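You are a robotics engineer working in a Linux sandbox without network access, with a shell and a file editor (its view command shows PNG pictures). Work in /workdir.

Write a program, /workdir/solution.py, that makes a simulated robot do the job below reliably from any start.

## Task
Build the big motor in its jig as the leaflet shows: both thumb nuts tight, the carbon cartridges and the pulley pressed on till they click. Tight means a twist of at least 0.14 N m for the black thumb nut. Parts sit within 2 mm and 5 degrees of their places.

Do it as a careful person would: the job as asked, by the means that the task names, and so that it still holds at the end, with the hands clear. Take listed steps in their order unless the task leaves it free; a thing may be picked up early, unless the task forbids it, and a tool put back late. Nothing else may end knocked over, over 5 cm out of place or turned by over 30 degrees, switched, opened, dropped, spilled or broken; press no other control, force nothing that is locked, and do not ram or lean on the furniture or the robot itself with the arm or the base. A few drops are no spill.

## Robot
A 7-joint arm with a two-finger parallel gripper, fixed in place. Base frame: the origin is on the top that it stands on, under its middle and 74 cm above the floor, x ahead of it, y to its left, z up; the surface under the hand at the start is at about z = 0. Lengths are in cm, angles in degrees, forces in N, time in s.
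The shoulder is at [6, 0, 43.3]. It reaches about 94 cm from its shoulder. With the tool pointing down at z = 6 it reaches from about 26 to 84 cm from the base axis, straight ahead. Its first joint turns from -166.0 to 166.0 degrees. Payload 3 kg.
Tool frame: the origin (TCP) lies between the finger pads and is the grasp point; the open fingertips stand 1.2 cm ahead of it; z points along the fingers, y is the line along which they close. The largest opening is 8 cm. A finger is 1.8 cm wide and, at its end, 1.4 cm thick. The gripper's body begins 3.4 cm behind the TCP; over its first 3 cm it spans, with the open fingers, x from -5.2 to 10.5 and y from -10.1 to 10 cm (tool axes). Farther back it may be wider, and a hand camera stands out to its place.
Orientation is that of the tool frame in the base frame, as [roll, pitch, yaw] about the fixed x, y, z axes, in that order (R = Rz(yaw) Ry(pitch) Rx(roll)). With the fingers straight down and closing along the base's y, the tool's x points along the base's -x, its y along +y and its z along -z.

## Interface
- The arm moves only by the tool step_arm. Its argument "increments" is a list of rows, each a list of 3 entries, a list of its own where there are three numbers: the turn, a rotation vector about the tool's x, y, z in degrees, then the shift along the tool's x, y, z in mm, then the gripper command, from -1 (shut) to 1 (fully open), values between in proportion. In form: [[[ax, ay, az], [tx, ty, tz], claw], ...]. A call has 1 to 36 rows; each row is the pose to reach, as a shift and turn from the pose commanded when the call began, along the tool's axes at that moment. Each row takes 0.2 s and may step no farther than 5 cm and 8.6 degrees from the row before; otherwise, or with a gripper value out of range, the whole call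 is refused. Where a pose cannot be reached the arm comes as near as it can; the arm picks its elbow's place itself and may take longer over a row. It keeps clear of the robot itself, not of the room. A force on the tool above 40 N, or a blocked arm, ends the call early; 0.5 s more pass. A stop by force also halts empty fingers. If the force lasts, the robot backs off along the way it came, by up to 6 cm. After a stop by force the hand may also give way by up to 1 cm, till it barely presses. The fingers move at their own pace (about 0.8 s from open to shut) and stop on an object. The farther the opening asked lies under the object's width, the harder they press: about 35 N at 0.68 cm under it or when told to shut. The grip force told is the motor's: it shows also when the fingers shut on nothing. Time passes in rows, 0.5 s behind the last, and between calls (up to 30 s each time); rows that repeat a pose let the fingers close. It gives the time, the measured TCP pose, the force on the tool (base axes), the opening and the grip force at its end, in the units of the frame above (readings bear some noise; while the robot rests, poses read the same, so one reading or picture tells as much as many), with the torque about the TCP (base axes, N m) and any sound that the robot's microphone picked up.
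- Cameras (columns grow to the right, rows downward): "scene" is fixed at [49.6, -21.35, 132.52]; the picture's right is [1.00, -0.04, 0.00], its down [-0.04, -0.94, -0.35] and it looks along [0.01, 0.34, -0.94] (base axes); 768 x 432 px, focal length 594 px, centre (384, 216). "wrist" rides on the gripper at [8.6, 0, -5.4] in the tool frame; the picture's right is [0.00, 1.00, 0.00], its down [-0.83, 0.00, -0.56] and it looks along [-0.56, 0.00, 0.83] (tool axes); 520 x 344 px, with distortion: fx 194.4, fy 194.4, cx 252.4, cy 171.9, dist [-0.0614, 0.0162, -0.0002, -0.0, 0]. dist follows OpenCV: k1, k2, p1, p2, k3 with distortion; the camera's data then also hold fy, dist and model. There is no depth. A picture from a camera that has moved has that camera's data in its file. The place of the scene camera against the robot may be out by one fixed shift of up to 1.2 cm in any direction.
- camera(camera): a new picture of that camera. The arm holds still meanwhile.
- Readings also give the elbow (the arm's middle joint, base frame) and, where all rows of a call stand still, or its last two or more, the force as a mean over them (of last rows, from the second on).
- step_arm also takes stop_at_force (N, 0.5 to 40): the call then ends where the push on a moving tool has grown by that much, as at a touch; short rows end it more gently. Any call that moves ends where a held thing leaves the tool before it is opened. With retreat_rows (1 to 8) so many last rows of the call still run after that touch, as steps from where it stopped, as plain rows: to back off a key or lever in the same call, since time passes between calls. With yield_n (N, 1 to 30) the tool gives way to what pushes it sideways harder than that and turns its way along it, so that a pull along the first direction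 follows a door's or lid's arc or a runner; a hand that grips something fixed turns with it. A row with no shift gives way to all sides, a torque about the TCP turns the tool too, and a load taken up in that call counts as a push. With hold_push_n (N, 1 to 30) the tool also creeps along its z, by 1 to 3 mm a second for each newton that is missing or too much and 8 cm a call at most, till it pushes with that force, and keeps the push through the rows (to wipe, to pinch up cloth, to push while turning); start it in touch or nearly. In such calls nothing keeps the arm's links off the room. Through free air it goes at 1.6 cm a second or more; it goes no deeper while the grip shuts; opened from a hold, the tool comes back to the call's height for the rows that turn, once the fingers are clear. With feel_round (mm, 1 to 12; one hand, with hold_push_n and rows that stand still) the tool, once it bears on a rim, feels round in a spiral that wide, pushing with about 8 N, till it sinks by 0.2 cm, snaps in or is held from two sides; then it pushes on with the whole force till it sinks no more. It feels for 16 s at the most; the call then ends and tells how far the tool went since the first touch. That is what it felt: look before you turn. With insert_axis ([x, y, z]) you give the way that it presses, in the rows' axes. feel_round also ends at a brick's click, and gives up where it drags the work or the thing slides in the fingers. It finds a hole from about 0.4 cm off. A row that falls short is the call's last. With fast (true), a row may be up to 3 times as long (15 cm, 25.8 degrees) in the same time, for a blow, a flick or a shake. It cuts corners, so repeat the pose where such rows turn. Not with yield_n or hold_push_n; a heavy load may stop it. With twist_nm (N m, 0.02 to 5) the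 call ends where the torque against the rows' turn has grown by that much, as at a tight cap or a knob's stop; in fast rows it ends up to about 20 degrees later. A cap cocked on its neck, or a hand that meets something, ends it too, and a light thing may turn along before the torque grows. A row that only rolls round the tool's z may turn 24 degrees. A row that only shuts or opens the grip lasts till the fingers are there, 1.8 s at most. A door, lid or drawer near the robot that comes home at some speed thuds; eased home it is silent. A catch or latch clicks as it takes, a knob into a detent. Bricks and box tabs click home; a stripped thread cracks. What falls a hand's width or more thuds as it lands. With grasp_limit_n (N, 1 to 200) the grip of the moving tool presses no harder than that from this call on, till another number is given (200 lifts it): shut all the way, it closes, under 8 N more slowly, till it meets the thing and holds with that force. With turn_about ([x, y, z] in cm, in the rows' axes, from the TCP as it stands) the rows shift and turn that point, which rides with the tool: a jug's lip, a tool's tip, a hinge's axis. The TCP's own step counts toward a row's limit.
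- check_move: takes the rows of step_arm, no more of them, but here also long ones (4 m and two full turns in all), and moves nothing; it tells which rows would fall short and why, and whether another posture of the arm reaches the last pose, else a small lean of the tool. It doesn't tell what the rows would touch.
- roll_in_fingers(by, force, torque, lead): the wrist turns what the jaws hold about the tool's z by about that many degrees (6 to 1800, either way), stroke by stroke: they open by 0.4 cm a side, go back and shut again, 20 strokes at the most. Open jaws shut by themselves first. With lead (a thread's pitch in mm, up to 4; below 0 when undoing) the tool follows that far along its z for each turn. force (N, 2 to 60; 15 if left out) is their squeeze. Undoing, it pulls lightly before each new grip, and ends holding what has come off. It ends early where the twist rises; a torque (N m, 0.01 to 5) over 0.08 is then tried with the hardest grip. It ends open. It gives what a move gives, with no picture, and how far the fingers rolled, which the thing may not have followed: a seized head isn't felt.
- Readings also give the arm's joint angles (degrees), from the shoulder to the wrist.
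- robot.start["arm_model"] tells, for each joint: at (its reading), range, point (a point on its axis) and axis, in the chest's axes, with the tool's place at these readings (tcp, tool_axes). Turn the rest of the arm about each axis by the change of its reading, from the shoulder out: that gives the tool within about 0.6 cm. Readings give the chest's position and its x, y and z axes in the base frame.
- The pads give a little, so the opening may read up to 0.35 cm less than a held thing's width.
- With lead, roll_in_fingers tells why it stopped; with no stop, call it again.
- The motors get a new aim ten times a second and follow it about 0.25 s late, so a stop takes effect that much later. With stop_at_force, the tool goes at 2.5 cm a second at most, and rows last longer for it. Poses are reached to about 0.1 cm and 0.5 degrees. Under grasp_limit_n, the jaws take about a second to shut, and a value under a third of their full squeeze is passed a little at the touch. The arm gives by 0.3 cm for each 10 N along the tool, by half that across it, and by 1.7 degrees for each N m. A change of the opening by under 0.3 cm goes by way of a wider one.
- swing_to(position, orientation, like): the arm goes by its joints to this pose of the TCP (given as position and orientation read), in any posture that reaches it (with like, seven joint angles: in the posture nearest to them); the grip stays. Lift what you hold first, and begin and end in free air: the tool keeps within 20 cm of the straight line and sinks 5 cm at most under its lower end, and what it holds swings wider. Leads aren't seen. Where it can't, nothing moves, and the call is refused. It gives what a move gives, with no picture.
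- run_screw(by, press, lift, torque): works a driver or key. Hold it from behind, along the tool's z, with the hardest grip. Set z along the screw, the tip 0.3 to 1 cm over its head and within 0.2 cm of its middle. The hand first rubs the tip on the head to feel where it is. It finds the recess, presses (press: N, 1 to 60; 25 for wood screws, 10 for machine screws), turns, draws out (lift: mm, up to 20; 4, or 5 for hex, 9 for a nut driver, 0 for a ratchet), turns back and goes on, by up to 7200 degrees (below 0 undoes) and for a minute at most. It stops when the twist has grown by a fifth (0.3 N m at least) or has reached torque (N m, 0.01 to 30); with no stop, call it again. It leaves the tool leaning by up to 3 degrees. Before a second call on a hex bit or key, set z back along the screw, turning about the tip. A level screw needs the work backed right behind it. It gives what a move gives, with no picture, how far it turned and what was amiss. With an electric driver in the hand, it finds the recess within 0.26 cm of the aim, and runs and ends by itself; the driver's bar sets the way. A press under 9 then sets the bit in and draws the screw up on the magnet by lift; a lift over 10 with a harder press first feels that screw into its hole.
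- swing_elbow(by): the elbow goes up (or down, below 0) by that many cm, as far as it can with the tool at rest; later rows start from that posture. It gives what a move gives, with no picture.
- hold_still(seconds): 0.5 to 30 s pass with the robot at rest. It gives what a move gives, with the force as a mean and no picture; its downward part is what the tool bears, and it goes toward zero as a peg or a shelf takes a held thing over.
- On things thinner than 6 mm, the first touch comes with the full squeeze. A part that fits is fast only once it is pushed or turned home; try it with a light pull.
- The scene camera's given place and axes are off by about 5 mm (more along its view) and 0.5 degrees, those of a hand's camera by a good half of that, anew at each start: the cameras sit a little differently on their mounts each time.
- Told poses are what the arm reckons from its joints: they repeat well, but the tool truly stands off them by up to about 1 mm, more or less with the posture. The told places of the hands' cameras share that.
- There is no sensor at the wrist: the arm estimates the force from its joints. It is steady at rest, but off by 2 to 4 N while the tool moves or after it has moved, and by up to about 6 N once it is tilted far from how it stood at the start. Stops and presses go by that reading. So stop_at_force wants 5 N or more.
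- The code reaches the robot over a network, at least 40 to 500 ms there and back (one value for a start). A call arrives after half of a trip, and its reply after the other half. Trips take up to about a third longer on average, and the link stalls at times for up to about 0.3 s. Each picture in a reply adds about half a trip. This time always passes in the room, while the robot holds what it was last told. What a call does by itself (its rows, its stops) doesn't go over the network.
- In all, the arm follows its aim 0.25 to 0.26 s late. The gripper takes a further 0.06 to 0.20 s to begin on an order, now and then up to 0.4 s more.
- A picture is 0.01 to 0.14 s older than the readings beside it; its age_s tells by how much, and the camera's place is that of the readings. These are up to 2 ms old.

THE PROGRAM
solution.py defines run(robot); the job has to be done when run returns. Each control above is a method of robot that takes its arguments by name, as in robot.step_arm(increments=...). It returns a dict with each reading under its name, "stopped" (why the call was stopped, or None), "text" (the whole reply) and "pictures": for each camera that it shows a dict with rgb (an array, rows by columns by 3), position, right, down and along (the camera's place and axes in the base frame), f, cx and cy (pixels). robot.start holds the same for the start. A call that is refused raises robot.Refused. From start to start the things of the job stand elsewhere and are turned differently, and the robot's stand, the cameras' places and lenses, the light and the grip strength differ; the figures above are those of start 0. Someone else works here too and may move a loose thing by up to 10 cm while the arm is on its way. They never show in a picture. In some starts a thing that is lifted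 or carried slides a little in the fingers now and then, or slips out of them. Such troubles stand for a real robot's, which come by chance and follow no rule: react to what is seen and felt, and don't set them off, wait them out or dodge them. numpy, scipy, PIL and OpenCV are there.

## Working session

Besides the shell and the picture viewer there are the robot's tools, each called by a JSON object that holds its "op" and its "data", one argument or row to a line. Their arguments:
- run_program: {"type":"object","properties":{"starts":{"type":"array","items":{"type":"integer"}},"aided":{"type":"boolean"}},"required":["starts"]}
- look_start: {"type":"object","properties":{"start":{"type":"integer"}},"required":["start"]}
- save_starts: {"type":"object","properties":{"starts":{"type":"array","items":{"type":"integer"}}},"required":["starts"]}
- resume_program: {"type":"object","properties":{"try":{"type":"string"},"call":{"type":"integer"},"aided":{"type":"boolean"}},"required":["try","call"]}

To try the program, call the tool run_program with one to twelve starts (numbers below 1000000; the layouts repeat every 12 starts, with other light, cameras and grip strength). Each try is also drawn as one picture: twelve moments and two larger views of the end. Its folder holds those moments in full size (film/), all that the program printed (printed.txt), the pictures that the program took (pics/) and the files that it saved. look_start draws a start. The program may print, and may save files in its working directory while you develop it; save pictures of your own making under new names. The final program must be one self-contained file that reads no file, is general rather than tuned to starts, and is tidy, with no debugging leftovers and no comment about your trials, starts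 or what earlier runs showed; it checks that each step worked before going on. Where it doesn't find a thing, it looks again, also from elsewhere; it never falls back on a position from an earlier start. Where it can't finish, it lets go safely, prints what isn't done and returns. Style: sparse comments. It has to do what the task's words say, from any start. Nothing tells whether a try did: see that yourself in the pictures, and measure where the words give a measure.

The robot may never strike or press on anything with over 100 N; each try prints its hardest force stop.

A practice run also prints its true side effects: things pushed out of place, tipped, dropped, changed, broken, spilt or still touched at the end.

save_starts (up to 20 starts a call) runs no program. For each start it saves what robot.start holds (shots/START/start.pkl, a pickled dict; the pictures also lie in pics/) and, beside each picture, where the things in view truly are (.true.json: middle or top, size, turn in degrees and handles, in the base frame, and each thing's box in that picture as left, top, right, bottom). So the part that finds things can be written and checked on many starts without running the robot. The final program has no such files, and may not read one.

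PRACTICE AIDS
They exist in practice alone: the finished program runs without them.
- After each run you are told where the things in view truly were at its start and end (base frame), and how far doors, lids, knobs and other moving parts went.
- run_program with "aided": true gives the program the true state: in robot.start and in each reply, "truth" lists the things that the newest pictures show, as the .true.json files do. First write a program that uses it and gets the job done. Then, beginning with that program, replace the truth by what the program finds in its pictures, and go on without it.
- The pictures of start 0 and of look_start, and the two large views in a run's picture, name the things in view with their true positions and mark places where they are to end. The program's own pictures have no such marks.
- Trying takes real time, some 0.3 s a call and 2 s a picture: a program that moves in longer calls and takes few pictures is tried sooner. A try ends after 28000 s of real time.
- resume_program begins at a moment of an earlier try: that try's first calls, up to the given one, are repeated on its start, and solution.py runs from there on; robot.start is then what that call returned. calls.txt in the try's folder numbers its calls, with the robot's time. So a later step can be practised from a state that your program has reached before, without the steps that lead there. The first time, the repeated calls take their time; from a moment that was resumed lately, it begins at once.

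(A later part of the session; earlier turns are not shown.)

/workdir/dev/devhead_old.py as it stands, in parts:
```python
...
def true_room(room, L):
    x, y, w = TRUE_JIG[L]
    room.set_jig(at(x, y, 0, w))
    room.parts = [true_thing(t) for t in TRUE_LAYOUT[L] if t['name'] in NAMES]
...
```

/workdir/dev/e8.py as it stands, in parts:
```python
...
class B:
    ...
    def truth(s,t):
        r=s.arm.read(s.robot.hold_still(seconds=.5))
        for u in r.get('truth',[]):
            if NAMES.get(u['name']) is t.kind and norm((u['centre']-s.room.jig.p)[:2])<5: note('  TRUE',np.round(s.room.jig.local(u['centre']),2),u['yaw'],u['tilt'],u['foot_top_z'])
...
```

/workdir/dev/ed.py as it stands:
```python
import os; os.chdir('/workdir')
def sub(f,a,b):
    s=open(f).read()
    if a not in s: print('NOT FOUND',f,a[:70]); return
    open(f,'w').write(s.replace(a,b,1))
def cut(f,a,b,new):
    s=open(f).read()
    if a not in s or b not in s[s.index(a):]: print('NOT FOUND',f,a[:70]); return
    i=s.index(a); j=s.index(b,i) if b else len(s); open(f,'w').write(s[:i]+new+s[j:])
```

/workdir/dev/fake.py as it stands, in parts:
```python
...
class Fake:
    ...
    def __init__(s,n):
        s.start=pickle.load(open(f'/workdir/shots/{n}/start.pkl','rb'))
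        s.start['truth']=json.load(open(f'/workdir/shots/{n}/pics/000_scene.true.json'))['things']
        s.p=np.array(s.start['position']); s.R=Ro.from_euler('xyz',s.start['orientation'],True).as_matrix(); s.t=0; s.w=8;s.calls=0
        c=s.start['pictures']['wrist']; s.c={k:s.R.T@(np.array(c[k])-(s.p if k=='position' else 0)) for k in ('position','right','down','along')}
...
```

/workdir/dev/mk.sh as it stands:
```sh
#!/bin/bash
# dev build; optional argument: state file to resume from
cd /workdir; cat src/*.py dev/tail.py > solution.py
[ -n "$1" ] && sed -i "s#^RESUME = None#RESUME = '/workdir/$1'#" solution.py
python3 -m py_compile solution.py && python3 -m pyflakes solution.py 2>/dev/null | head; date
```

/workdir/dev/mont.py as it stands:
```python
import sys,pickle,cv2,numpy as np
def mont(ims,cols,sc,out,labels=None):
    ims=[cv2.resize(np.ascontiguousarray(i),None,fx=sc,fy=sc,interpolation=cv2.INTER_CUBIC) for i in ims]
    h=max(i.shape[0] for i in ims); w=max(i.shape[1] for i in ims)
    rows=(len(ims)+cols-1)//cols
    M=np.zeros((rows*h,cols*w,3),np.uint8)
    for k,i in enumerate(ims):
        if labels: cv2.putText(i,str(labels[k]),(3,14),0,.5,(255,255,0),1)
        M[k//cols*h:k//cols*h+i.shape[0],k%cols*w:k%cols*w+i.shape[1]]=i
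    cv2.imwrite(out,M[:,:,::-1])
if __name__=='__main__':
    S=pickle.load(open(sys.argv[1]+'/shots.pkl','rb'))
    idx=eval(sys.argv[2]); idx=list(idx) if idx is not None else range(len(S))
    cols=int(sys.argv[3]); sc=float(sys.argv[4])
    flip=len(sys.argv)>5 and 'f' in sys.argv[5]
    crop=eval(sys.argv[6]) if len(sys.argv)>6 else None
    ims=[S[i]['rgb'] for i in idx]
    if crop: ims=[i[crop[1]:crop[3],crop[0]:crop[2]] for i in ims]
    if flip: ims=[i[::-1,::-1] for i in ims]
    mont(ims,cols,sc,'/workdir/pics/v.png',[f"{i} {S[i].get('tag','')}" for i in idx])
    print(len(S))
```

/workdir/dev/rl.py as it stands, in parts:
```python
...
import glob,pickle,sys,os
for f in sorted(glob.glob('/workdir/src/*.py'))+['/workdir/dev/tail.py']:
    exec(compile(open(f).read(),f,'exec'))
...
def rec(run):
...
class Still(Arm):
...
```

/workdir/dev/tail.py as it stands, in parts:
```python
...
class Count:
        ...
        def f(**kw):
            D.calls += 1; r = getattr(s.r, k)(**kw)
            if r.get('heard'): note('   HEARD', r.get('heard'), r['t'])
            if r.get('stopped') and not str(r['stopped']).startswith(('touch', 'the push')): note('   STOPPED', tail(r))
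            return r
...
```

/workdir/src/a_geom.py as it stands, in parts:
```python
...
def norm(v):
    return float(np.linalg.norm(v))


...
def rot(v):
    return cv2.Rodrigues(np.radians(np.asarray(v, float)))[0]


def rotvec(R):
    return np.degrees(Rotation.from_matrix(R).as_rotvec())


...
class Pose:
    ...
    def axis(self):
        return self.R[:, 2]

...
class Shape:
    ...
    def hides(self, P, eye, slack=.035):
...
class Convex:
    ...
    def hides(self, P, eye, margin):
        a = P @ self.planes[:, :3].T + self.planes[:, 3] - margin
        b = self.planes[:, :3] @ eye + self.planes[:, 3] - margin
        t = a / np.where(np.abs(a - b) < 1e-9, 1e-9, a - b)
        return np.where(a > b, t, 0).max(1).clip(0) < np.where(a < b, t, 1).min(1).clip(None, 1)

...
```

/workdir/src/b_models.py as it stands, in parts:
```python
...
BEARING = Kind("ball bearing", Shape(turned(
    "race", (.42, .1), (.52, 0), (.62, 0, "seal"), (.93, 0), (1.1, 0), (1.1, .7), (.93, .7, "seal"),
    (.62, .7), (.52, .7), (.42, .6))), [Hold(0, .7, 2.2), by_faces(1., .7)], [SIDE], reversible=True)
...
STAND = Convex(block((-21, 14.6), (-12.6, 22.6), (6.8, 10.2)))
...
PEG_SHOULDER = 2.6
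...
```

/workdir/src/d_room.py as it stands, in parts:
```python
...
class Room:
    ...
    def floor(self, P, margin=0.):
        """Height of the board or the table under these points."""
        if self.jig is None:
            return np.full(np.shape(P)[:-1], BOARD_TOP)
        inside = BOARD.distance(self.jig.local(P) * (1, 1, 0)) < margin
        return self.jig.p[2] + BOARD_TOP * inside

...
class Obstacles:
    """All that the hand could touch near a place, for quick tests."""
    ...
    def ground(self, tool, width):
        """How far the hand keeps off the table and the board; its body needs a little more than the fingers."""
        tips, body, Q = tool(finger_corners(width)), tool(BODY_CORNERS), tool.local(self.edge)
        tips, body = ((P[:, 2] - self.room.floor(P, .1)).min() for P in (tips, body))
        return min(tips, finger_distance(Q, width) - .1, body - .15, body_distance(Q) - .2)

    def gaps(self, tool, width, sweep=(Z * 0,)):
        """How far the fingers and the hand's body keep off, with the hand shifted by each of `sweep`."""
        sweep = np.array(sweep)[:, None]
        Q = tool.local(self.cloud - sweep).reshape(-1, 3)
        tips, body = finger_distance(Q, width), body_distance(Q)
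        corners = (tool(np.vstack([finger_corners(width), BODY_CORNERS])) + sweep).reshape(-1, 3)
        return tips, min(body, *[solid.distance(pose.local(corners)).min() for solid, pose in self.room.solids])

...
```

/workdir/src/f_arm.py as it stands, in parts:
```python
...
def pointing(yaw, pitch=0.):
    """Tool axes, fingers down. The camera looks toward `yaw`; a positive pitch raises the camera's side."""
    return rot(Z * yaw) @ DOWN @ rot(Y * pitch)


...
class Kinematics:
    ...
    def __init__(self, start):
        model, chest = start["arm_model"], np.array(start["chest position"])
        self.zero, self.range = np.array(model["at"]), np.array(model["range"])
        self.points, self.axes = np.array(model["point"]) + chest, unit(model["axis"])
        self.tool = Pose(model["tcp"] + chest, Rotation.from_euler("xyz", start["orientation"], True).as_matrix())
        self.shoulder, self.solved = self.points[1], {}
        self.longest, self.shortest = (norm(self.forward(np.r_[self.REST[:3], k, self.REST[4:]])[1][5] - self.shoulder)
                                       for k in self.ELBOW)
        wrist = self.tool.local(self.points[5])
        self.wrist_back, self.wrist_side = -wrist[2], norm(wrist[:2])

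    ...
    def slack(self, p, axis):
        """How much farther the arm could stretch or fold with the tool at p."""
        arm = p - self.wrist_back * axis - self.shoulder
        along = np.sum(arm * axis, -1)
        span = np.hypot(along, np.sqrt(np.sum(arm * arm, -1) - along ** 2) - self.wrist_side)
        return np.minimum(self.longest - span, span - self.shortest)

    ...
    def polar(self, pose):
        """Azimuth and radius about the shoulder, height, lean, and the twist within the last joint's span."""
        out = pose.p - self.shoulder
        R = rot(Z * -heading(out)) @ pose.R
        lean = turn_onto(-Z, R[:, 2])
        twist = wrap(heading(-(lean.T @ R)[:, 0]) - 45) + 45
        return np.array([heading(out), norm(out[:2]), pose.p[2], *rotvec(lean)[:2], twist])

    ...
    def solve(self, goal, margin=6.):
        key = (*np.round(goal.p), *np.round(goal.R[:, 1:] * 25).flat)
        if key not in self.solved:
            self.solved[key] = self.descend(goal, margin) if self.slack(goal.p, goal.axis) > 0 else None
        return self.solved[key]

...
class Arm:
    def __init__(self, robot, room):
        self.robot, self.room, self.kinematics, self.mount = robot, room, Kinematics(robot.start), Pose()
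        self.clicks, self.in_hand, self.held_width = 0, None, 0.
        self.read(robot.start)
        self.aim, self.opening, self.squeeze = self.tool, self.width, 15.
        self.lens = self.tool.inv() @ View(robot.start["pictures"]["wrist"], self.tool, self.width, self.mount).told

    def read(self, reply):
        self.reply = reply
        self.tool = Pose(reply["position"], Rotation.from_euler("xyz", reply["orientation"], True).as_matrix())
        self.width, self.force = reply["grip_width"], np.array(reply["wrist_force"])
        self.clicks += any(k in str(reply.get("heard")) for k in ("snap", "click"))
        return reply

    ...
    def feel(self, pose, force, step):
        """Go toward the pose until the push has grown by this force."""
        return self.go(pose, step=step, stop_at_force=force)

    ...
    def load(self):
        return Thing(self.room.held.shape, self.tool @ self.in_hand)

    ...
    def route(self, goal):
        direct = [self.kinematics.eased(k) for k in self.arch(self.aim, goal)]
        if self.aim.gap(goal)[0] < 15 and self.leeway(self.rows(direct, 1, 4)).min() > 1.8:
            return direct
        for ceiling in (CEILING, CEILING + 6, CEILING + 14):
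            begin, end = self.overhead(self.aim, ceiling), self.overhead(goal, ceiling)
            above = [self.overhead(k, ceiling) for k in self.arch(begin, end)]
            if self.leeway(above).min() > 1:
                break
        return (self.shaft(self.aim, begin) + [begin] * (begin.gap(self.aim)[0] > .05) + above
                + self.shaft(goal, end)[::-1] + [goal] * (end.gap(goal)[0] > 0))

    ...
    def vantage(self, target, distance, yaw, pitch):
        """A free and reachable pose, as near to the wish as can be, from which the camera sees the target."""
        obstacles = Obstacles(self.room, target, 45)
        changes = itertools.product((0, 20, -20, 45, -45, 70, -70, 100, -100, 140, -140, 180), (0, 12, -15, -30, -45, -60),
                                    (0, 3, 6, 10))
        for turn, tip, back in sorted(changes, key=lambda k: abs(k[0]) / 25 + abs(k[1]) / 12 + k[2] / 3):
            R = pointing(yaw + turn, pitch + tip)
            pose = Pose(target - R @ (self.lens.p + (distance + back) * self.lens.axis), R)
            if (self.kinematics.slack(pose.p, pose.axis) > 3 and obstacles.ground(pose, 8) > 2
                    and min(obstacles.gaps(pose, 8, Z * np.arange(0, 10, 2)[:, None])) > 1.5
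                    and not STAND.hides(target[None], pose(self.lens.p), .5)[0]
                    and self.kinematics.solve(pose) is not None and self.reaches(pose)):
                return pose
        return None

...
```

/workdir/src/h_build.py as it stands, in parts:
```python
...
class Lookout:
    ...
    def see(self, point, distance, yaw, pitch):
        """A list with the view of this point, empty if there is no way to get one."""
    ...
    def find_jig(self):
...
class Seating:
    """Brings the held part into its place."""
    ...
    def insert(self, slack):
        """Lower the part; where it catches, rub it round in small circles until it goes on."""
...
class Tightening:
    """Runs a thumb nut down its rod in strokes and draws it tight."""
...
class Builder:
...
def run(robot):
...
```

{"op": "run_program", "data": {
  "starts": [50,53,55],
  "aided": true
}}

```text
start 50: the program ran to its end; ended at 7 s after 6 calls; force stops 0; side effects: none; picture: runs/020_start50/film.png
truly, at the start (base frame, cm): red pole piece middle [43.2, 25.4, 3.9], turned -3.0 degrees; blue pole piece middle [20.1, 28.5, 3.9], turned 142.0 degrees; ball bearing middle [38.5, 11.0, 3.0], turned 0.0 degrees; ball bearing middle [63.5, 11.0, 3.0], turned 0.0 degrees; armature middle [63.0, 4.5, 5.5], turned 79.0 degrees; steel motor housing middle [30.2, 11.4, 4.8], turned -44.0 degrees; brass spacer middle [50.7, 3.4, 0.8], turned 82.0 degrees; motor end plate middle [59.6, 28.9, 2.5], turned 2.0 degrees; white impeller middle [74.8, 14.3, 2.7], turned -41.0 degrees; black thumb nut middle [42.0, 3.5, 0.7], turned -108.0 degrees; black thumb nut middle [86.8, 14.4, 2.5], turned -23.0 degrees; carbon cartridge middle [48.4, 9.5, 3.3], turned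 78.0 degrees; carbon cartridge middle [58.0, 9.1, 3.3], turned -105.0 degrees; brass pulley middle [46.5, 4.1, 0.7], turned 10.0 degrees; motor end bell middle [51.0, 15.5, 6.2], turned 0.0 degrees; big motor board middle [51.0, 22.5, 2.6], turned 0.0 degrees
truly, at the end (base frame, cm): red pole piece middle [43.2, 25.4, 3.9], turned -3.0 degrees; blue pole piece middle [20.1, 28.5, 3.9], turned 142.0 degrees; ball bearing middle [38.5, 11.0, 3.0], turned 0.0 degrees; ball bearing middle [63.5, 11.0, 3.0], turned 0.0 degrees; armature middle [63.0, 4.5, 5.5], turned 79.0 degrees; steel motor housing middle [30.2, 11.4, 4.8], turned -44.0 degrees; motor end plate middle [59.6, 28.9, 2.5], turned 2.0 degrees; white impeller middle [74.8, 14.3, 2.7], turned -41.0 degrees; black thumb nut middle [42.0, 3.5, 0.7], turned -108.0 degrees; black thumb nut middle [86.8, 14.4, 2.5], turned -23.0 degrees; carbon cartridge middle [48.4, 9.5, 3.3], turned 78.0 degrees; brass pulley middle [46.5, 4.1, 0.7], turned 10.0 degrees
Traceback (most recent call last):
  File "solution.py", line 2240, in run
    _run(robot)
    ~~~~^^^^^^^
  File "solution.py", line 2154, in run
    builder.lookout.survey(views=builder.lookout.find_jig())
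                                 ~~~~~~~~~~~~~~~~~~~~~~~~^^
  File "solution.py", line 1602, in find_jig
    jig, share = calibrate(close, room.jig, arm.mount, room.before(room.fixed[0]))
                 ~~~~~~~~~^^^^^^^^^^^^^^^^^^^^^^^^^^^^^^^^^^^^^^^^^^^^^^^^^^^^^^^^
  File "solution.py", line 636, in calibrate
    J = np.vstack([np.hstack([leverage(v, jig(k.points), k.normal, jig.p),
ValueError: need at least one array to concatenate

start 53: the program ran to its end; ended at 9 s after 6 calls; force stops 0; side effects: none; picture: runs/020_start53/film.png
truly, at the start (base frame, cm): red pole piece middle [23.4, 25.8, 3.9], turned 45.0 degrees; blue pole piece middle [43.4, 39.1, 3.9], turned 117.0 degrees; ball bearing middle [38.5, 21.0, 3.0], turned 0.0 degrees; ball bearing middle [63.5, 21.0, 3.0], turned 0.0 degrees; armature middle [27.0, 16.9, 7.3], turned 72.0 degrees; steel motor housing middle [21.9, 37.0, 4.8], turned 98.0 degrees; brass spacer middle [51.9, 19.3, 2.6], turned 164.0 degrees; motor end plate middle [73.0, 30.4, 2.5], turned -93.0 degrees; white impeller middle [86.9, 20.5, 2.7], turned -168.0 degrees; black thumb nut middle [56.5, 39.9, 2.5], turned 61.0 degrees; black thumb nut middle [56.2, 34.5, 2.5], turned -4.0 degrees; carbon cartridge middle [49.2, 44.8, 3.3], turned 46.0 degrees; carbon cartridge middle [47.4, 37.2, 3.3], turned 138.0 degrees; brass pulley middle [56.2, 16.8, 2.5], turned 71.0 degrees; motor end bell middle [51.0, 25.5, 6.2], turned 0.0 degrees
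truly, at the end (base frame, cm): red pole piece middle [23.4, 25.8, 3.9], turned 45.0 degrees; blue pole piece middle [43.4, 39.1, 3.9], turned 117.0 degrees; ball bearing middle [38.5, 21.0, 3.0], turned 0.0 degrees; ball bearing middle [63.5, 21.0, 3.0], turned 0.0 degrees; armature middle [27.0, 16.9, 7.3], turned 72.0 degrees; steel motor housing middle [21.9, 37.0, 4.8], turned 98.0 degrees; brass spacer middle [51.9, 19.3, 2.6], turned 164.0 degrees; motor end plate middle [73.0, 30.4, 2.5], turned -93.0 degrees; white impeller middle [86.9, 20.5, 2.7], turned -168.0 degrees; black thumb nut middle [56.5, 39.9, 2.5], turned 61.0 degrees; black thumb nut middle [56.2, 34.5, 2.5], turned -4.0 degrees; carbon cartridge middle [49.2, 44.8, 3.3], turned 46.0 degrees; brass pulley middle [56.2, 16.8, 2.5], turned 71.0 degrees
Traceback (most recent call last):
  File "solution.py", line 2240, in run
    _run(robot)
    ~~~~^^^^^^^
  File "solution.py", line 2154, in run
    builder.lookout.survey(views=builder.lookout.find_jig())
                                 ~~~~~~~~~~~~~~~~~~~~~~~~^^
  File "solution.py", line 1602, in find_jig
    jig, share = calibrate(close, room.jig, arm.mount, room.before(room.fixed[0]))
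                 ~~~~~~~~~^^^^^^^^^^^^^^^^^^^^^^^^^^^^^^^^^^^^^^^^^^^^^^^^^^^^^^^^
  File "solution.py", line 636, in calibrate
    J = np.vstack([np.hstack([leverage(v, jig(k.points), k.normal, jig.p),
ValueError: need at least one array to concatenate

start 55: the program ran to its end; ended at 7 s after 6 calls; force stops 0; side effects: none; picture: runs/020_start55/film.png
truly, at the start (base frame, cm): red pole piece middle [18.1, 28.8, 3.9], turned -62.0 degrees; blue pole piece middle [32.2, 14.0, 2.1], turned 136.0 degrees; ball bearing middle [38.5, 21.0, 3.0], turned 0.0 degrees; ball bearing middle [63.5, 21.0, 3.0], turned 0.0 degrees; armature middle [23.8, 24.6, 7.3], turned 177.0 degrees; steel motor housing middle [46.7, 39.1, 4.8], turned 135.0 degrees; brass spacer middle [40.9, 39.7, 2.6], turned -77.0 degrees; motor end plate middle [72.7, 39.4, 2.5], turned -55.0 degrees; white impeller middle [74.0, 11.2, 0.9], turned -83.0 degrees; black thumb nut middle [73.7, 25.3, 2.5], turned -70.0 degrees; black thumb nut middle [64.7, 41.7, 2.5], turned 74.0 degrees; carbon cartridge middle [59.6, 24.9, 3.3], turned -119.0 degrees; carbon cartridge middle [80.8, 36.9, 3.3], turned -170.0 degrees; brass pulley middle [57.4, 12.9, 0.7], turned -147.0 degrees; motor end bell middle [51.0, 25.5, 6.2], turned 0.0 degrees
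truly, at the end (base frame, cm): red pole piece middle [18.1, 28.8, 3.9], turned -62.0 degrees; blue pole piece middle [32.2, 14.0, 2.1], turned 136.0 degrees; ball bearing middle [38.5, 21.0, 3.0], turned 0.0 degrees; ball bearing middle [63.5, 21.0, 3.0], turned 0.0 degrees; armature middle [23.8, 24.6, 7.3], turned 177.0 degrees; steel motor housing middle [46.7, 39.1, 4.8], turned 135.0 degrees; brass spacer middle [40.9, 39.7, 2.6], turned -77.0 degrees; motor end plate middle [72.7, 39.4, 2.5], turned -55.0 degrees; white impeller middle [74.0, 11.2, 0.9], turned -83.0 degrees; black thumb nut middle [73.7, 25.3, 2.5], turned -70.0 degrees; black thumb nut middle [64.7, 41.7, 2.5], turned 74.0 degrees; carbon cartridge middle [80.8, 36.9, 3.3], turned -170.0 degrees; brass pulley middle [57.4, 12.9, 0.7], turned -147.0 degrees
Traceback (most recent call last):
  File "solution.py", line 2240, in run
    _run(robot)
    ~~~~^^^^^^^
  File "solution.py", line 2154, in run
    builder.lookout.survey(views=builder.lookout.find_jig())
                                 ~~~~~~~~~~~~~~~~~~~~~~~~^^
  File "solution.py", line 1602, in find_jig
    jig, share = calibrate(close, room.jig, arm.mount, room.before(room.fixed[0]))
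                 ~~~~~~~~~^^^^^^^^^^^^^^^^^^^^^^^^^^^^^^^^^^^^^^^^^^^^^^^^^^^^^^^^
  File "solution.py", line 636, in calibrate
    J = np.vstack([np.hstack([leverage(v, jig(k.points), k.normal, jig.p),
ValueError: need at least one array to concatenate
```

```bash
cd /workdir; cat > /tmp/t.py <<'E'
import sys; sys.path.insert(0,'/workdir/dev')
from rl import *
V=rec('020_start50'); f=find_jig(list(V.values())); print(f[0].p,f[0].yaw)
v=V[1]; v.raw['state'].update(jig=(f[0].p,f[0].R),wood=f[1]); a=Still(v); room=a.room
print(a.lens.p,a.lens.axis)
t=room.jig(Z*4); ob=Obstacles(room,t,45); R=pointing(30,5); pose=Pose(t-R@(a.lens.p+17*a.lens.axis),R)
print(pose.p,a.kinematics.slack(pose.p,pose.axis),ob.ground(pose,8),ob.gaps(pose,8,Z*np.arange(0,10,2)[:,None]),STAND.hides(t[None],pose(a.lens.p),.5),a.kinematics.solve(pose))
E
python3 /tmp/t.py; grep -n "def hides" -A16 src/a_geom.py | head -24
```

```text
[51.10474266 15.33731502  0.        ] -0.09752382452584878
[ 8.72 -0.07 -5.4 ] [-5.61833837e-01 -5.01290257e-04  8.27249955e-01]
[51.00229611 15.3688368  12.70272466] 18.05837590753235 1.8 (np.float64(2.0), np.float64(2.0)) [False] [ 19.22871716  25.65607676  -0.32514441 136.85212432  -2.19514675
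  22.40959487  -9.04323282]
247:    def hides(self, P, eye, slack=.035):
248-        ray = unit(eye - P)
249-        mid = np.sum((self.middle - P) * ray, 1)
250-        half = self.radius ** 2 - np.sum((P + mid[:, None] * ray - self.middle) ** 2, 1)
251-        near = (half > 0) & (mid + np.sqrt(np.abs(half)) > 0)
252-        hidden = np.zeros(len(P), bool)
253-        if near.any():
254-            half = np.sqrt(half[near])
255-            t0, t1 = np.maximum(.06, mid[near] - half), mid[near] + half
256-            t = t0[:, None] + (t1 - t0)[:, None] * np.linspace(0, 1, int(10 + 11 * min(self.radius, 6)))
257-            depth = self.distance(P[near, None] + t[..., None] * ray[near, None])
258-            hidden[near] = (depth < np.where(t < .6, -slack, -.005)).any(1)
259-        return hidden
260-
261-
262-class Group:
263-    """Shapes at fixed places, to be fitted as one."""
--
289:    def hides(self, P, eye, margin):
290-        a = P @ self.planes[:, :3].T + self.planes[:, 3] - margin
291-        b = self.planes[:, :3] @ eye + self.planes[:, 3] - margin
292-        t = a / np.where(np.abs(a - b) < 1e-9, 1e-9, a - b)
293-        return np.where(a > b, t, 0).max(1).clip(0) < np.where(a < b, t, 1).min(1).clip(None, 1)
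294-
```

```bash
cd /workdir; PYTHONPATH=dev python3 - <<'E'
from ed import *
f='src/f_arm.py'
sub(f,'obstacles.ground(pose, 8) > 2','obstacles.ground(pose, 8) > 1.7')
sub(f,'.min() > 1.8:','.min() > 1.7:')
E
cat > dev/dry.py <<'E'
"""dry run of the builder with perception bypassed; checks paths against the model"""
import sys; sys.path.insert(0,'/workdir/dev')
import glob,pickle,time
for f in sorted(glob.glob('/workdir/src/*.py'))+['/workdir/dev/devhead_old.py','/workdir/dev/truth.py']:
    exec(compile(open(f).read(),f,'exec'))
VERB=len(sys.argv)>2
def fmt(k):
    if isinstance(k, np.ndarray): return '[' + ' '.join(f'{x:.2f}' for x in k.flat) + ']'
    return f'{k:.2f}' if isinstance(k, (float, np.floating)) else str(k)
def note(*a):
    if VERB or a[0]=='TROUBLE': print(*map(fmt,a))
def fitted(*a): pass
anchored=truth_of=fitted
def tail(r): return ''
def mark(b,step): F.step=step.name; F.b=b; note('STEP',step.name,F.t,time.process_time())
class Fake:
    class Refused(Exception): pass
    def __init__(s,n):
        s.start=pickle.load(open(f'/workdir/shots/{n}/start.pkl','rb')); s.step='jig'; s.b=None
        s.pose=Pose(s.start['position'],Rotation.from_euler('xyz',s.start['orientation'],True).as_matrix()); s.t=0; s.w=8; s.calls=0; s.grip=2.; s.worst={}
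    def step_arm(s,increments,**k):
        assert 0<len(increments)<=36
        la,lt=np.zeros(3),np.zeros(3); a0=s.pose; heard=None
        for a,t,g in increments:
            d=rotvec(rot(la).T@rot(a))
            assert norm(np.subtract(t,lt))<=50 and (norm(d)<=8.6 or norm(d[:2])<.1 and abs(d[2])<=24 and norm(np.subtract(t,lt))<.1),(d,t,lt); la,lt=a,t
            s.pose=a0@Pose(np.array(t)/10,rot(a)); s.w=4*(g+1) if g>-1 else s.grip
            if s.b and 'stop_at_force' not in k: s.check()
        if k.get('stop_at_force',0)>14: heard='snap'
        s.t+=.2*len(increments)+.9; s.calls+=1
        return dict(s.start,position=s.pose.p,orientation=Rotation.from_matrix(s.pose.R).as_euler('xyz',True),t=s.t,grip_width=s.w,text='',heard=heard,ft_torque=[0,0,.3*(s.w==s.grip)])
    def check(s):
        arm=s.b.arm; ob=Obstacles(arm.room,s.pose.p,25); g=min(ob.ground(s.pose,s.w),ob.gaps(s.pose,s.w)[1]); sl=arm.kinematics.slack(s.pose.p,s.pose.axis)
        tips=ob.gaps(s.pose,s.w)[0]
        if g<.05 or sl<-.3 or tips<-.2: s.worst[s.step]=np.minimum(s.worst.get(s.step,9),[g,sl,tips])
    def check_move(s,increments): s.t+=.3; return dict(text='ok')
    def camera(s,camera): s.t+=.5; return dict(pictures={camera:s.start['pictures'][camera]})
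L=int(sys.argv[1])%12; F=Fake(L)
def fj(self):
    true_room(self.room,L); az=self.arm.kinematics.polar(self.room.jig)[0]
    for t in self.room.parts:
        if t.kind is BEARING: t.pose.p[2]=PEG_SHOULDER
        elif abs(t.pose.axis[2])>.999: t.pose.p[2]+=self.room.floor(t.middle,.3)-t.pose(t.shape.hull)[:,2].min()
    return [v for yaw, pitch, distance in ((150, 25, 19), (100, 0, 17), (50, 30, 20), (0, 5, 17),(-50, 25, 17), (-90, 0, 17)) for v in self.see(self.room.jig(Z*4),distance,az+yaw,pitch)]
Lookout.find_jig=fj; Lookout.notice=lambda s,v: note(' views',len(v)); Lookout.examine=lambda s,t,v: True
Lookout.anchor=lambda s,*a: s.room.jig; Lookout.check_grip=lambda s,v: None; Builder.verify=lambda *a: None; Seating.follow_shaft=lambda *a: None
_pick=Builder.pick
def pick(s,t,st): F.grip=st.grasp.hold.width-.06; _pick(s,t,st)
Builder.pick=pick
_do=Tightening.do
def do(s,b): F.grip=1.95; _do(s,b)
Tightening.do=do
run(F); print('L',L,'t',round(F.t),'calls',F.calls,'cpu',round(time.process_time()),{k:fmt(v) for k,v in F.worst.items()})
E
timeout 550 python3 dev/dry.py 2 v 2>&1 | cut -c1-170 | grep -v -e "slide" -e "anchor" -e "down?" | tail -70
```

```text
 views 14
STEP lower bearing 56.80 0.83
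 plan True w 2.20 ov 0.39 lean 0.00 0.02 lean 0.00 3.42 [51.00 15.50 3.10]
 grip [0.00 0.00 -0.00] 2.14 2.20 [0.00 0.00 0.00]
  stop -0.00 [0.00 0.00 0.00]
  press [0.00 -0.00 -0.70] [0.00 0.00 0.00]
STEP blue pole piece 103.40 1.96
 plan True w 0.77 ov 1.20 lean 0.00 0.27 lean 0.00 0.42 [51.00 15.50 2.80]
 grip [0.00 0.00 0.00] 0.71 0.77 [0.00 0.00 0.00]
STEP red pole piece 146.60 2.59
 plan True w 0.77 ov 1.20 lean 0.00 0.24 lean 0.00 0.53 [51.00 15.50 2.80]
 grip [0.00 0.00 0.00] 0.71 0.77 [0.00 0.00 0.00]
STEP armature 188.80 3.21
 plan True w 0.80 ov 1.75 lean 0.00 0.00 lean 0.00 0.00 [51.00 15.50 2.05]
 grip [-0.00 -0.00 -0.00] 0.74 0.80 [0.00 0.00 0.00]
  stop -0.30 [0.00 0.00 0.00]
STEP spacer 227.90 4.10
 plan True w 1.28 ov 0.76 lean 0.00 0.32 lean 0.00 2.00 [51.00 15.50 7.80]
 grip [0.00 0.00 -0.00] 1.22 1.28 [0.00 0.00 0.00]
  stop -0.30 [0.00 0.00 0.00]
STEP housing 261.50 4.93
 plan True w 5.30 ov 0.52 lean 12.00 1.05 lean 12.00 2.52 [51.00 15.50 3.10]
 grip [-0.00 0.00 -0.00] 5.24 5.30 [0.00 0.00 0.00]
  stop -0.00 [0.00 0.00 0.00]
STEP end plate 299.20 5.61
 plan True w 5.40 ov 0.76 lean 0.00 0.18 lean 0.00 2.34 [51.00 15.50 8.40]
 grip [0.00 -0.00 -0.00] 5.34 5.40 [0.00 0.00 0.00]
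  stop -0.30 [0.00 0.00 0.00]
STEP upper bearing 336.50 6.15
 plan True w 2.20 ov 0.39 lean 0.00 0.02 lean 0.00 1.53 [51.00 15.50 9.60]
 grip [0.00 0.00 -0.00] 2.14 2.20 [0.00 0.00 0.00]
  stop 0.00 [0.00 0.00 0.00]
  press [-0.00 0.00 -0.70] [0.00 0.00 0.00]
STEP first thumb nut 389.50 7.42
 plan True w 2.05 ov 1.00 lean 0.00 0.20 lean 0.00 0.04 [47.70 15.50 9.90]
 grip [0.00 -0.00 -0.00] 1.99 2.05 [0.00 0.00 0.00]
  stop -0.30 [0.00 0.00 0.00]
STEP second thumb nut 423.80 8.45
 plan True w 2.05 ov 1.00 lean -18.00 2.29 lean -18.00 1.18 [54.30 15.50 9.90]
 grip [0.00 -0.00 -0.00] 1.99 2.05 [0.00 0.00 0.00]
  stop -0.30 [0.00 0.00 0.00]
STEP first thumb nut tight 460.90 8.79
  tight 0.00 [0.30 0.30] 1.95
STEP second thumb nut tight 558.40 9.26
  tight 0.00 [0.30 0.30] 1.95
STEP first carbon cartridge 655.10 9.73
 plan True w 1.20 ov 0.90 lean 0.00 1.35 lean 0.00 1.35 [51.00 17.54 7.80]
 grip [0.00 0.00 -0.00] 1.14 1.20 [0.00 0.00 0.00]
  stop -0.30 [0.00 0.00 0.00]
  push 15 -0.80 [0.00 0.00 0.00]
STEP second carbon cartridge 701.10 10.41
 plan True w 1.20 ov 0.90 lean 0.00 0.13 lean 0.00 1.36 [51.00 13.46 7.80]
 grip [0.00 0.00 -0.00] 1.14 1.20 [0.00 0.00 0.00]
  stop -0.30 [0.00 0.00 0.00]
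  push 15 -0.80 [0.00 0.00 0.00]
STEP impeller 736.30 10.82
 plan True w 4.25 ov 0.90 lean 0.00 0.00 lean 0.00 0.73 [51.00 15.50 10.10]
 grip [0.00 -0.00 -0.00] 4.19 4.25 [0.00 0.00 0.00]
  stop -0.30 [0.00 0.00 0.00]
STEP pulley 767.10 11.21
 plan True w 2.40 ov 1.04 lean 0.00 0.01 lean 0.00 0.60 [51.00 15.50 11.90]
 grip [0.00 -0.00 -0.00] 2.34 2.40 [0.00 0.00 0.00]
  stop -0.30 [0.00 0.00 0.00]
  push 15 -0.80 [0.00 0.00 0.00]
The motor is built.
L 2 t 799 calls 336 cpu 12 {'lower bearing': '[0.28 9.00 -0.25]', 'spacer': '[-0.02 9.00 0.43]', 'end plate': '[-0.02 9.00 0.40]', 'upper bearing': '[1.48 9.00 -0.25]', '
```

```bash
cd /workdir; seq 0 11 | xargs -P2 -I{} sh -c 'timeout 280 python3 dev/dry.py {} 2>&1 | tail -5 | cut -c1-330 > /tmp/dry{}.txt'; for i in $(seq 0 11); do cat /tmp/dry$i.txt | grep -v "is built"; done; dev/mk.sh
```

```text
L 0 t 840 calls 348 cpu 13 {'lower bearing': '[0.28 9.00 -0.25]', 'spacer': '[-0.03 9.00 0.44]', 'end plate': '[-0.02 9.00 0.40]', 'upper bearing': '[1.48 9.00 -0.25]', 'second thumb nut': '[-0.31 4.48 -0.03]', 'first carbon cartridge': '[0.73 9.00 -0.30]', 'second carbon cartridge': '[0.73 9.00 -0.30]', 'pulley': '[1.80 9.00 -0
L 1 t 869 calls 360 cpu 14 {'lower bearing': '[0.28 9.00 -0.25]', 'red pole piece': '[-0.46 9.00 -0.03]', 'spacer': '[-0.02 9.00 0.55]', 'end plate': '[-0.02 9.00 0.40]', 'upper bearing': '[1.48 9.00 -0.25]', 'first carbon cartridge': '[0.73 9.00 -0.30]', 'second carbon cartridge': '[0.73 9.00 -0.30]', 'pulley': '[1.80 9.00 -0.4
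L 2 t 799 calls 336 cpu 12 {'lower bearing': '[0.28 9.00 -0.25]', 'spacer': '[-0.02 9.00 0.43]', 'end plate': '[-0.02 9.00 0.40]', 'upper bearing': '[1.48 9.00 -0.25]', 'first carbon cartridge': '[0.73 9.00 -0.30]', 'second carbon cartridge': '[0.73 9.00 -0.30]', 'pulley': '[1.80 9.00 -0.45]'}
L 3 t 842 calls 349 cpu 13 {'lower bearing': '[0.28 9.00 -0.25]', 'spacer': '[-0.13 2.95 0.43]', 'upper bearing': '[1.48 9.00 -0.25]', 'first carbon cartridge': '[0.32 9.00 -0.32]', 'second carbon cartridge': '[0.73 9.00 -0.30]', 'pulley': '[1.80 9.00 -0.45]'}
L 4 t 851 calls 349 cpu 13 {'lower bearing': '[0.28 9.00 -0.25]', 'spacer': '[-0.02 9.00 0.55]', 'end plate': '[-0.02 9.00 0.40]', 'upper bearing': '[1.48 9.00 -0.25]', 'second thumb nut': '[-0.15 9.00 0.60]', 'first carbon cartridge': '[0.73 9.00 -0.30]', 'second carbon cartridge': '[0.99 9.00 -0.32]', 'pulley': '[1.80 9.00 -0.
L 5 t 801 calls 336 cpu 11 {'lower bearing': '[0.28 9.00 -0.25]', 'upper bearing': '[1.48 9.00 -0.25]', 'first carbon cartridge': '[0.73 9.00 -0.30]', 'second carbon cartridge': '[0.73 9.00 -0.30]', 'pulley': '[1.80 9.00 -0.45]'}
L 6 t 909 calls 374 cpu 13 {'lower bearing': '[0.28 9.00 -0.25]', 'blue pole piece': '[-0.21 9.00 0.60]', 'spacer': '[-0.02 9.00 0.55]', 'end plate': '[-0.02 9.00 0.40]', 'upper bearing': '[1.48 9.00 -0.25]', 'first carbon cartridge': '[0.73 9.00 -0.30]', 'second carbon cartridge': '[0.73 9.00 -0.30]', 'pulley': '[1.80 9.00 -0.4
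L 7 t 802 calls 336 cpu 11 {'lower bearing': '[0.28 9.00 -0.25]', 'spacer': '[-0.02 9.00 0.55]', 'end plate': '[-0.02 9.00 0.40]', 'upper bearing': '[1.48 9.00 -0.25]', 'first carbon cartridge': '[0.99 9.00 -0.29]', 'second carbon cartridge': '[1.63 9.00 -0.38]', 'pulley': '[1.80 9.00 -0.45]'}
TROUBLE the red pole piece couldn't be picked up 1380.90 
red pole piece: the red pole piece couldn't be picked up.
TROUBLE the red pole piece couldn't be picked up 1626.90 
Not done: red pole piece, armature, spacer, housing, end plate, upper bearing, first thumb nut, second thumb nut, first thumb nut tight, second thumb nut tight, first carbon cartridge, second carbon cartridge, impeller, pulley
L 8 t 1633 calls 803 cpu 24 {'lower bearing': '[0.28 9.00 -0.25]', 'red pole piece': '[-0.33 9.00 0.60]'}
L 9 t 835 calls 349 cpu 12 {'lower bearing': '[0.28 9.00 -0.25]', 'red pole piece': '[-0.04 9.00 0.60]', 'spacer': '[-0.02 9.00 0.55]', 'end plate': '[-0.03 9.00 0.40]', 'upper bearing': '[1.48 9.00 -0.25]', 'first carbon cartridge': '[0.73 9.00 -0.30]', 'second carbon cartridge': '[0.73 9.00 -0.30]', 'pulley': '[1.80 9.00 -0.45
L 10 t 795 calls 336 cpu 11 {'lower bearing': '[0.28 9.00 -0.25]', 'spacer': '[-0.02 9.00 0.43]', 'end plate': '[-0.02 9.00 0.40]', 'upper bearing': '[1.48 9.00 -0.25]', 'first carbon cartridge': '[0.73 9.00 -0.30]', 'second carbon cartridge': '[0.73 9.00 -0.30]', 'pulley': '[1.80 9.00 -0.45]'}
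L 11 t 810 calls 336 cpu 14 {'lower bearing': '[0.28 9.00 -0.25]', 'spacer': '[-0.02 9.00 0.43]', 'upper bearing': '[1.48 9.00 -0.25]', 'first carbon cartridge': '[0.73 9.00 -0.30]', 'second carbon cartridge': '[0.73 9.00 -0.30]', 'pulley': '[1.80 9.00 -0.45]'}
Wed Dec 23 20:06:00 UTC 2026
```

{"op": "run_program", "data": {
  "starts": [50,55],
  "aided": true
}}

```text
start 50: the program ran to its end; ended at 95 s after 66 calls; force stops 0; side effects: none; picture: runs/021_start50/film.png
truly, at the start (base frame, cm): red pole piece middle [43.2, 25.4, 3.9], turned -3.0 degrees; blue pole piece middle [20.1, 28.5, 3.9], turned 142.0 degrees; ball bearing middle [38.5, 11.0, 3.0], turned 0.0 degrees; ball bearing middle [63.5, 11.0, 3.0], turned 0.0 degrees; armature middle [63.0, 4.5, 5.5], turned 79.0 degrees; steel motor housing middle [30.2, 11.4, 4.8], turned -44.0 degrees; brass spacer middle [50.7, 3.4, 0.8], turned 82.0 degrees; motor end plate middle [59.6, 28.9, 2.5], turned 2.0 degrees; white impeller middle [74.8, 14.3, 2.7], turned -41.0 degrees; black thumb nut middle [42.0, 3.5, 0.7], turned -108.0 degrees; black thumb nut middle [86.8, 14.4, 2.5], turned -23.0 degrees; carbon cartridge middle [48.4, 9.5, 3.3], turned 78.0 degrees; carbon cartridge middle [58.0, 9.1, 3.3], turned -105.0 degrees; brass pulley middle [46.5, 4.1, 0.7], turned 10.0 degrees; motor end bell middle [51.0, 15.5, 6.2], turned 0.0 degrees; big motor board middle [51.0, 22.5, 2.6], turned 0.0 degrees
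truly, at the end (base frame, cm): red pole piece middle [43.2, 25.4, 3.9], turned -3.0 degrees; blue pole piece middle [20.1, 28.5, 3.9], turned 142.0 degrees; ball bearing middle [38.5, 11.0, 3.0], turned 0.0 degrees; ball bearing middle [63.5, 11.0, 3.0], turned 0.0 degrees; armature middle [63.0, 4.5, 5.5], turned 79.0 degrees; steel motor housing middle [30.2, 11.4, 4.8], turned -44.0 degrees; motor end plate middle [59.6, 28.9, 2.5], turned 2.0 degrees; white impeller middle [74.8, 14.3, 2.7], turned -41.0 degrees; black thumb nut middle [42.0, 3.5, 0.7], turned -108.0 degrees; black thumb nut middle [86.8, 14.4, 2.5], turned -23.0 degrees; carbon cartridge middle [48.4, 9.5, 3.3], turned 78.0 degrees; brass pulley middle [46.5, 4.1, 0.7], turned 10.0 degrees; motor end bell middle [51.0, 15.5, 6.2], turned 0.0 degrees; big motor board middle [51.0, 22.5, 2.6], turned 0.0 degrees; leaflet middle [44.5, 51.0, 13.3], turned 0.0 degrees
Traceback (most recent call last):
  File "solution.py", line 2240, in run
    _run(robot)
    ~~~~^^^^^^^
  File "solution.py", line 2155, in run
    while to_do and builder.attempt(to_do[0]):
                    ~~~~~~~~~~~~~~~^^^^^^^^^^
  File "solution.py", line 2140, in attempt
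    step.do(self)
    ~~~~~~~^^^^^^
  File "solution.py", line 1718, in do
    arm, (thing, site, stance) = builder.arm, builder.fetch(self)
                                              ~~~~~~~~~~~~~^^^^^^
  File "solution.py", line 2090, in fetch
    plan = self.approach(thing, step)
  File "solution.py", line 2030, in approach
    if views and not lookout.examine(thing, views):
                     ~~~~~~~~~~~~~~~^^^^^^^^^^^^^^
  File "solution.py", line 1661, in examine
    best = finder.study(thing, raised)
  File "solution.py", line 958, in study
    level = [self.polish(Thing(kind.shape, k, kind)) for k in poses + [thing.pose] * (raised or not poses)]
                                                                      ~~~~~~~~~~~~~^~~~~~~~~~~~~~~~~~~~~~~
TypeError: can't multiply sequence by non-int of type 'numpy.bool'

start 55: the program ran to its end; ended at 87 s after 66 calls; force stops 0; side effects: none; picture: runs/021_start55/film.png
truly, at the start (base frame, cm): red pole piece middle [18.1, 28.8, 3.9], turned -62.0 degrees; blue pole piece middle [32.2, 14.0, 2.1], turned 136.0 degrees; ball bearing middle [38.5, 21.0, 3.0], turned 0.0 degrees; ball bearing middle [63.5, 21.0, 3.0], turned 0.0 degrees; armature middle [23.8, 24.6, 7.3], turned 177.0 degrees; steel motor housing middle [46.7, 39.1, 4.8], turned 135.0 degrees; brass spacer middle [40.9, 39.7, 2.6], turned -77.0 degrees; motor end plate middle [72.7, 39.4, 2.5], turned -55.0 degrees; white impeller middle [74.0, 11.2, 0.9], turned -83.0 degrees; black thumb nut middle [73.7, 25.3, 2.5], turned -70.0 degrees; black thumb nut middle [64.7, 41.7, 2.5], turned 74.0 degrees; carbon cartridge middle [59.6, 24.9, 3.3], turned -119.0 degrees; carbon cartridge middle [80.8, 36.9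, 3.3], turned -170.0 degrees; brass pulley middle [57.4, 12.9, 0.7], turned -147.0 degrees; motor end bell middle [51.0, 25.5, 6.2], turned 0.0 degrees
truly, at the end (base frame, cm): red pole piece middle [18.1, 28.8, 3.9], turned -62.0 degrees; blue pole piece middle [32.2, 14.0, 2.1], turned 136.0 degrees; ball bearing middle [38.5, 21.0, 3.0], turned 0.0 degrees; ball bearing middle [63.5, 21.0, 3.0], turned 0.0 degrees; armature middle [23.8, 24.6, 7.3], turned 177.0 degrees; steel motor housing middle [46.7, 39.1, 4.8], turned 135.0 degrees; brass spacer middle [40.9, 39.7, 2.6], turned -77.0 degrees; motor end plate middle [72.7, 39.4, 2.5], turned -55.0 degrees; white impeller middle [74.0, 11.2, 0.9], turned -83.0 degrees; black thumb nut middle [73.7, 25.3, 2.5], turned -70.0 degrees; black thumb nut middle [64.7, 41.7, 2.5], turned 74.0 degrees; carbon cartridge middle [59.6, 24.9, 3.3], turned -119.0 degrees; carbon cartridge middle [80.8, 36.9, 3.3], turned -170.0 degrees; brass pulley middle [57.4, 12.9, 0.7], turned -147.0 degrees; motor end bell middle [51.0, 25.5, 6.2], turned 0.0 degrees; big motor board middle [51.0, 32.5, 2.6], turned 0.0 degrees
Traceback (most recent call last):
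  File "solution.py", line 2240, in run
    _run(robot)
    ~~~~^^^^^^^
  File "solution.py", line 2155, in run
    while to_do and builder.attempt(to_do[0]):
                    ~~~~~~~~~~~~~~~^^^^^^^^^^
  File "solution.py", line 2140, in attempt
    step.do(self)
    ~~~~~~~^^^^^^
  File "solution.py", line 1718, in do
    arm, (thing, site, stance) = builder.arm, builder.fetch(self)
                                              ~~~~~~~~~~~~~^^^^^^
  File "solution.py", line 2090, in fetch
    plan = self.approach(thing, step)
  File "solution.py", line 2030, in approach
    if views and not lookout.examine(thing, views):
                     ~~~~~~~~~~~~~~~^^^^^^^^^^^^^^
  File "solution.py", line 1661, in examine
    best = finder.study(thing, raised)
  File "solution.py", line 958, in study
    level = [self.polish(Thing(kind.shape, k, kind)) for k in poses + [thing.pose] * (raised or not poses)]
                                                                      ~~~~~~~~~~~~~^~~~~~~~~~~~~~~~~~~~~~~
TypeError: can't multiply sequence by non-int of type 'numpy.bool'
```

```bash
cd /workdir; sed -n 222,246p src/a_geom.py; sed -n 262,302p src/a_geom.py; cat runs/021_start50/log.txt | cut -c1-150 | head -20
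```

```text
    def __init__(self, *bodies, step=.25, filled=None):
        self.bodies = bodies
        patches = [k for b in bodies for k in b.surface(step)]
        P = np.vstack([k[0] for k in patches])
        N = np.vstack([k[1] for k in patches])
        bare = self.distance(P + .08 * N) > 0
        self.points, self.normals = P[bare], N[bare]
        self.materials = np.concatenate([[k[2]] * len(k[0]) for k in patches])[bare]
        self.areas = step * np.concatenate([[min(step, k[3])] * len(k[0]) for k in patches])[bare]
        corners = np.vstack([k[0] for b in bodies + (filled,) if b for k in b.edges(50 * Z, step)])
        self.cloud = np.vstack([thinned(corners, .2), thinned(self.points, .7)])
        self.hull = corners[ConvexHull(corners).vertices]
        self.middle = (corners.min(0) + corners.max(0)) / 2
        self.radius = np.linalg.norm(corners - self.middle, axis=1).max()
        self.height = corners[:, 2].max()

    def distance(self, P):
        return np.min([b.distance(P) for b in self.bodies], 0)

    def edges(self, eye, step):
        found = [k for b in self.bodies for k in b.edges(eye, step)]
        P, T = (np.vstack(k) for k in zip(*found))
        keep = (self.distance(P) > -.05) & ~self.hides(P, eye)
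        return P[keep], T[keep]

class Group:
    """Shapes at fixed places, to be fitted as one."""

    def __init__(self, members, middle):
        self.members, self.middle = members, middle

    def edges(self, eye, step):
        found = []
        for shape, pose in self.members:
            P, T = shape.edges(pose.local(eye), step)
            P, T = pose(P), T @ pose.R.T
            for other, place in self.members:
                if place is not pose:
                    bare = ~other.hides(place.local(P), place.local(eye))
                    P, T = P[bare], T[bare]
            found.append((P, T))
        return [np.vstack(k) for k in zip(*found)]


class Convex:
    def __init__(self, corners):
        self.corners = np.array(corners, float)
        self.planes = np.unique(ConvexHull(self.corners).equations.round(5), axis=0)

    def distance(self, P):
        return (P @ self.planes[:, :3].T + self.planes[:, 3]).max(-1)

    def hides(self, P, eye, margin):
        a = P @ self.planes[:, :3].T + self.planes[:, 3] - margin
        b = self.planes[:, :3] @ eye + self.planes[:, 3] - margin
        t = a / np.where(np.abs(a - b) < 1e-9, 1e-9, a - b)
        return np.where(a > b, t, 0).max(1).clip(0) < np.where(a < b, t, 1).min(1).clip(None, 1)

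    def rims(self, step):
        on = np.abs(self.corners @ self.planes[:, :3].T + self.planes[:, 3]) < 1e-3
        pairs = itertools.combinations(range(len(on)), 2)
        return np.vstack([spaced(*self.corners[[i, j]], step) for i, j in pairs if (on[i] & on[j]).sum() > 1])


def block(xs, ys, zs):
    return list(itertools.product(xs, ys, zs))
jig [50.88 15.44 -0.05] -0.05 0.70 [-0.01 -0.12 -0.21] #7
 found ball bearing [63.44 10.91 2.94] 0.02 0.89 #15
 found ball bearing [38.35 10.91 2.94] 0.02 0.81 #15
 found end plate [59.50 28.84 2.48] 0.04 0.81 #15
 found armature [62.91 4.43 5.46] 0.06 0.63 #15
 found red pole piece [43.06 25.34 3.88] 0.03 0.72 #15
 found pulley [46.38 3.99 0.67] 0.01 0.66 #15
 found blue pole piece [19.67 28.62 3.85] 0.01 0.63 #15
 found carbon cartridge [48.29 9.42 3.24] 0.01 0.75 #15
 found carbon cartridge [57.93 9.02 3.25] 0.02 0.70 #15
 found thumb nut [86.83 14.33 2.46] 180.00 0.61 #15
 found brass spacer [50.59 3.28 0.74] 0.02 0.67 #15
 found motor housing [30.11 11.29 4.81] 0.05 0.39 #15
 found thumb nut [41.90 3.38 0.67] 0.00 0.43 #15
STEP 0 lower bearing call 62 t 70.00 cpu 23.31 MB 325 #15
CRASH ~~~~^^^^^^^^^^
  File "solution.py", line 2140, in attempt
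    step.do(self)
    ~~~~~~~^^^^^^
  File "solution.py", line 1718, in do
```

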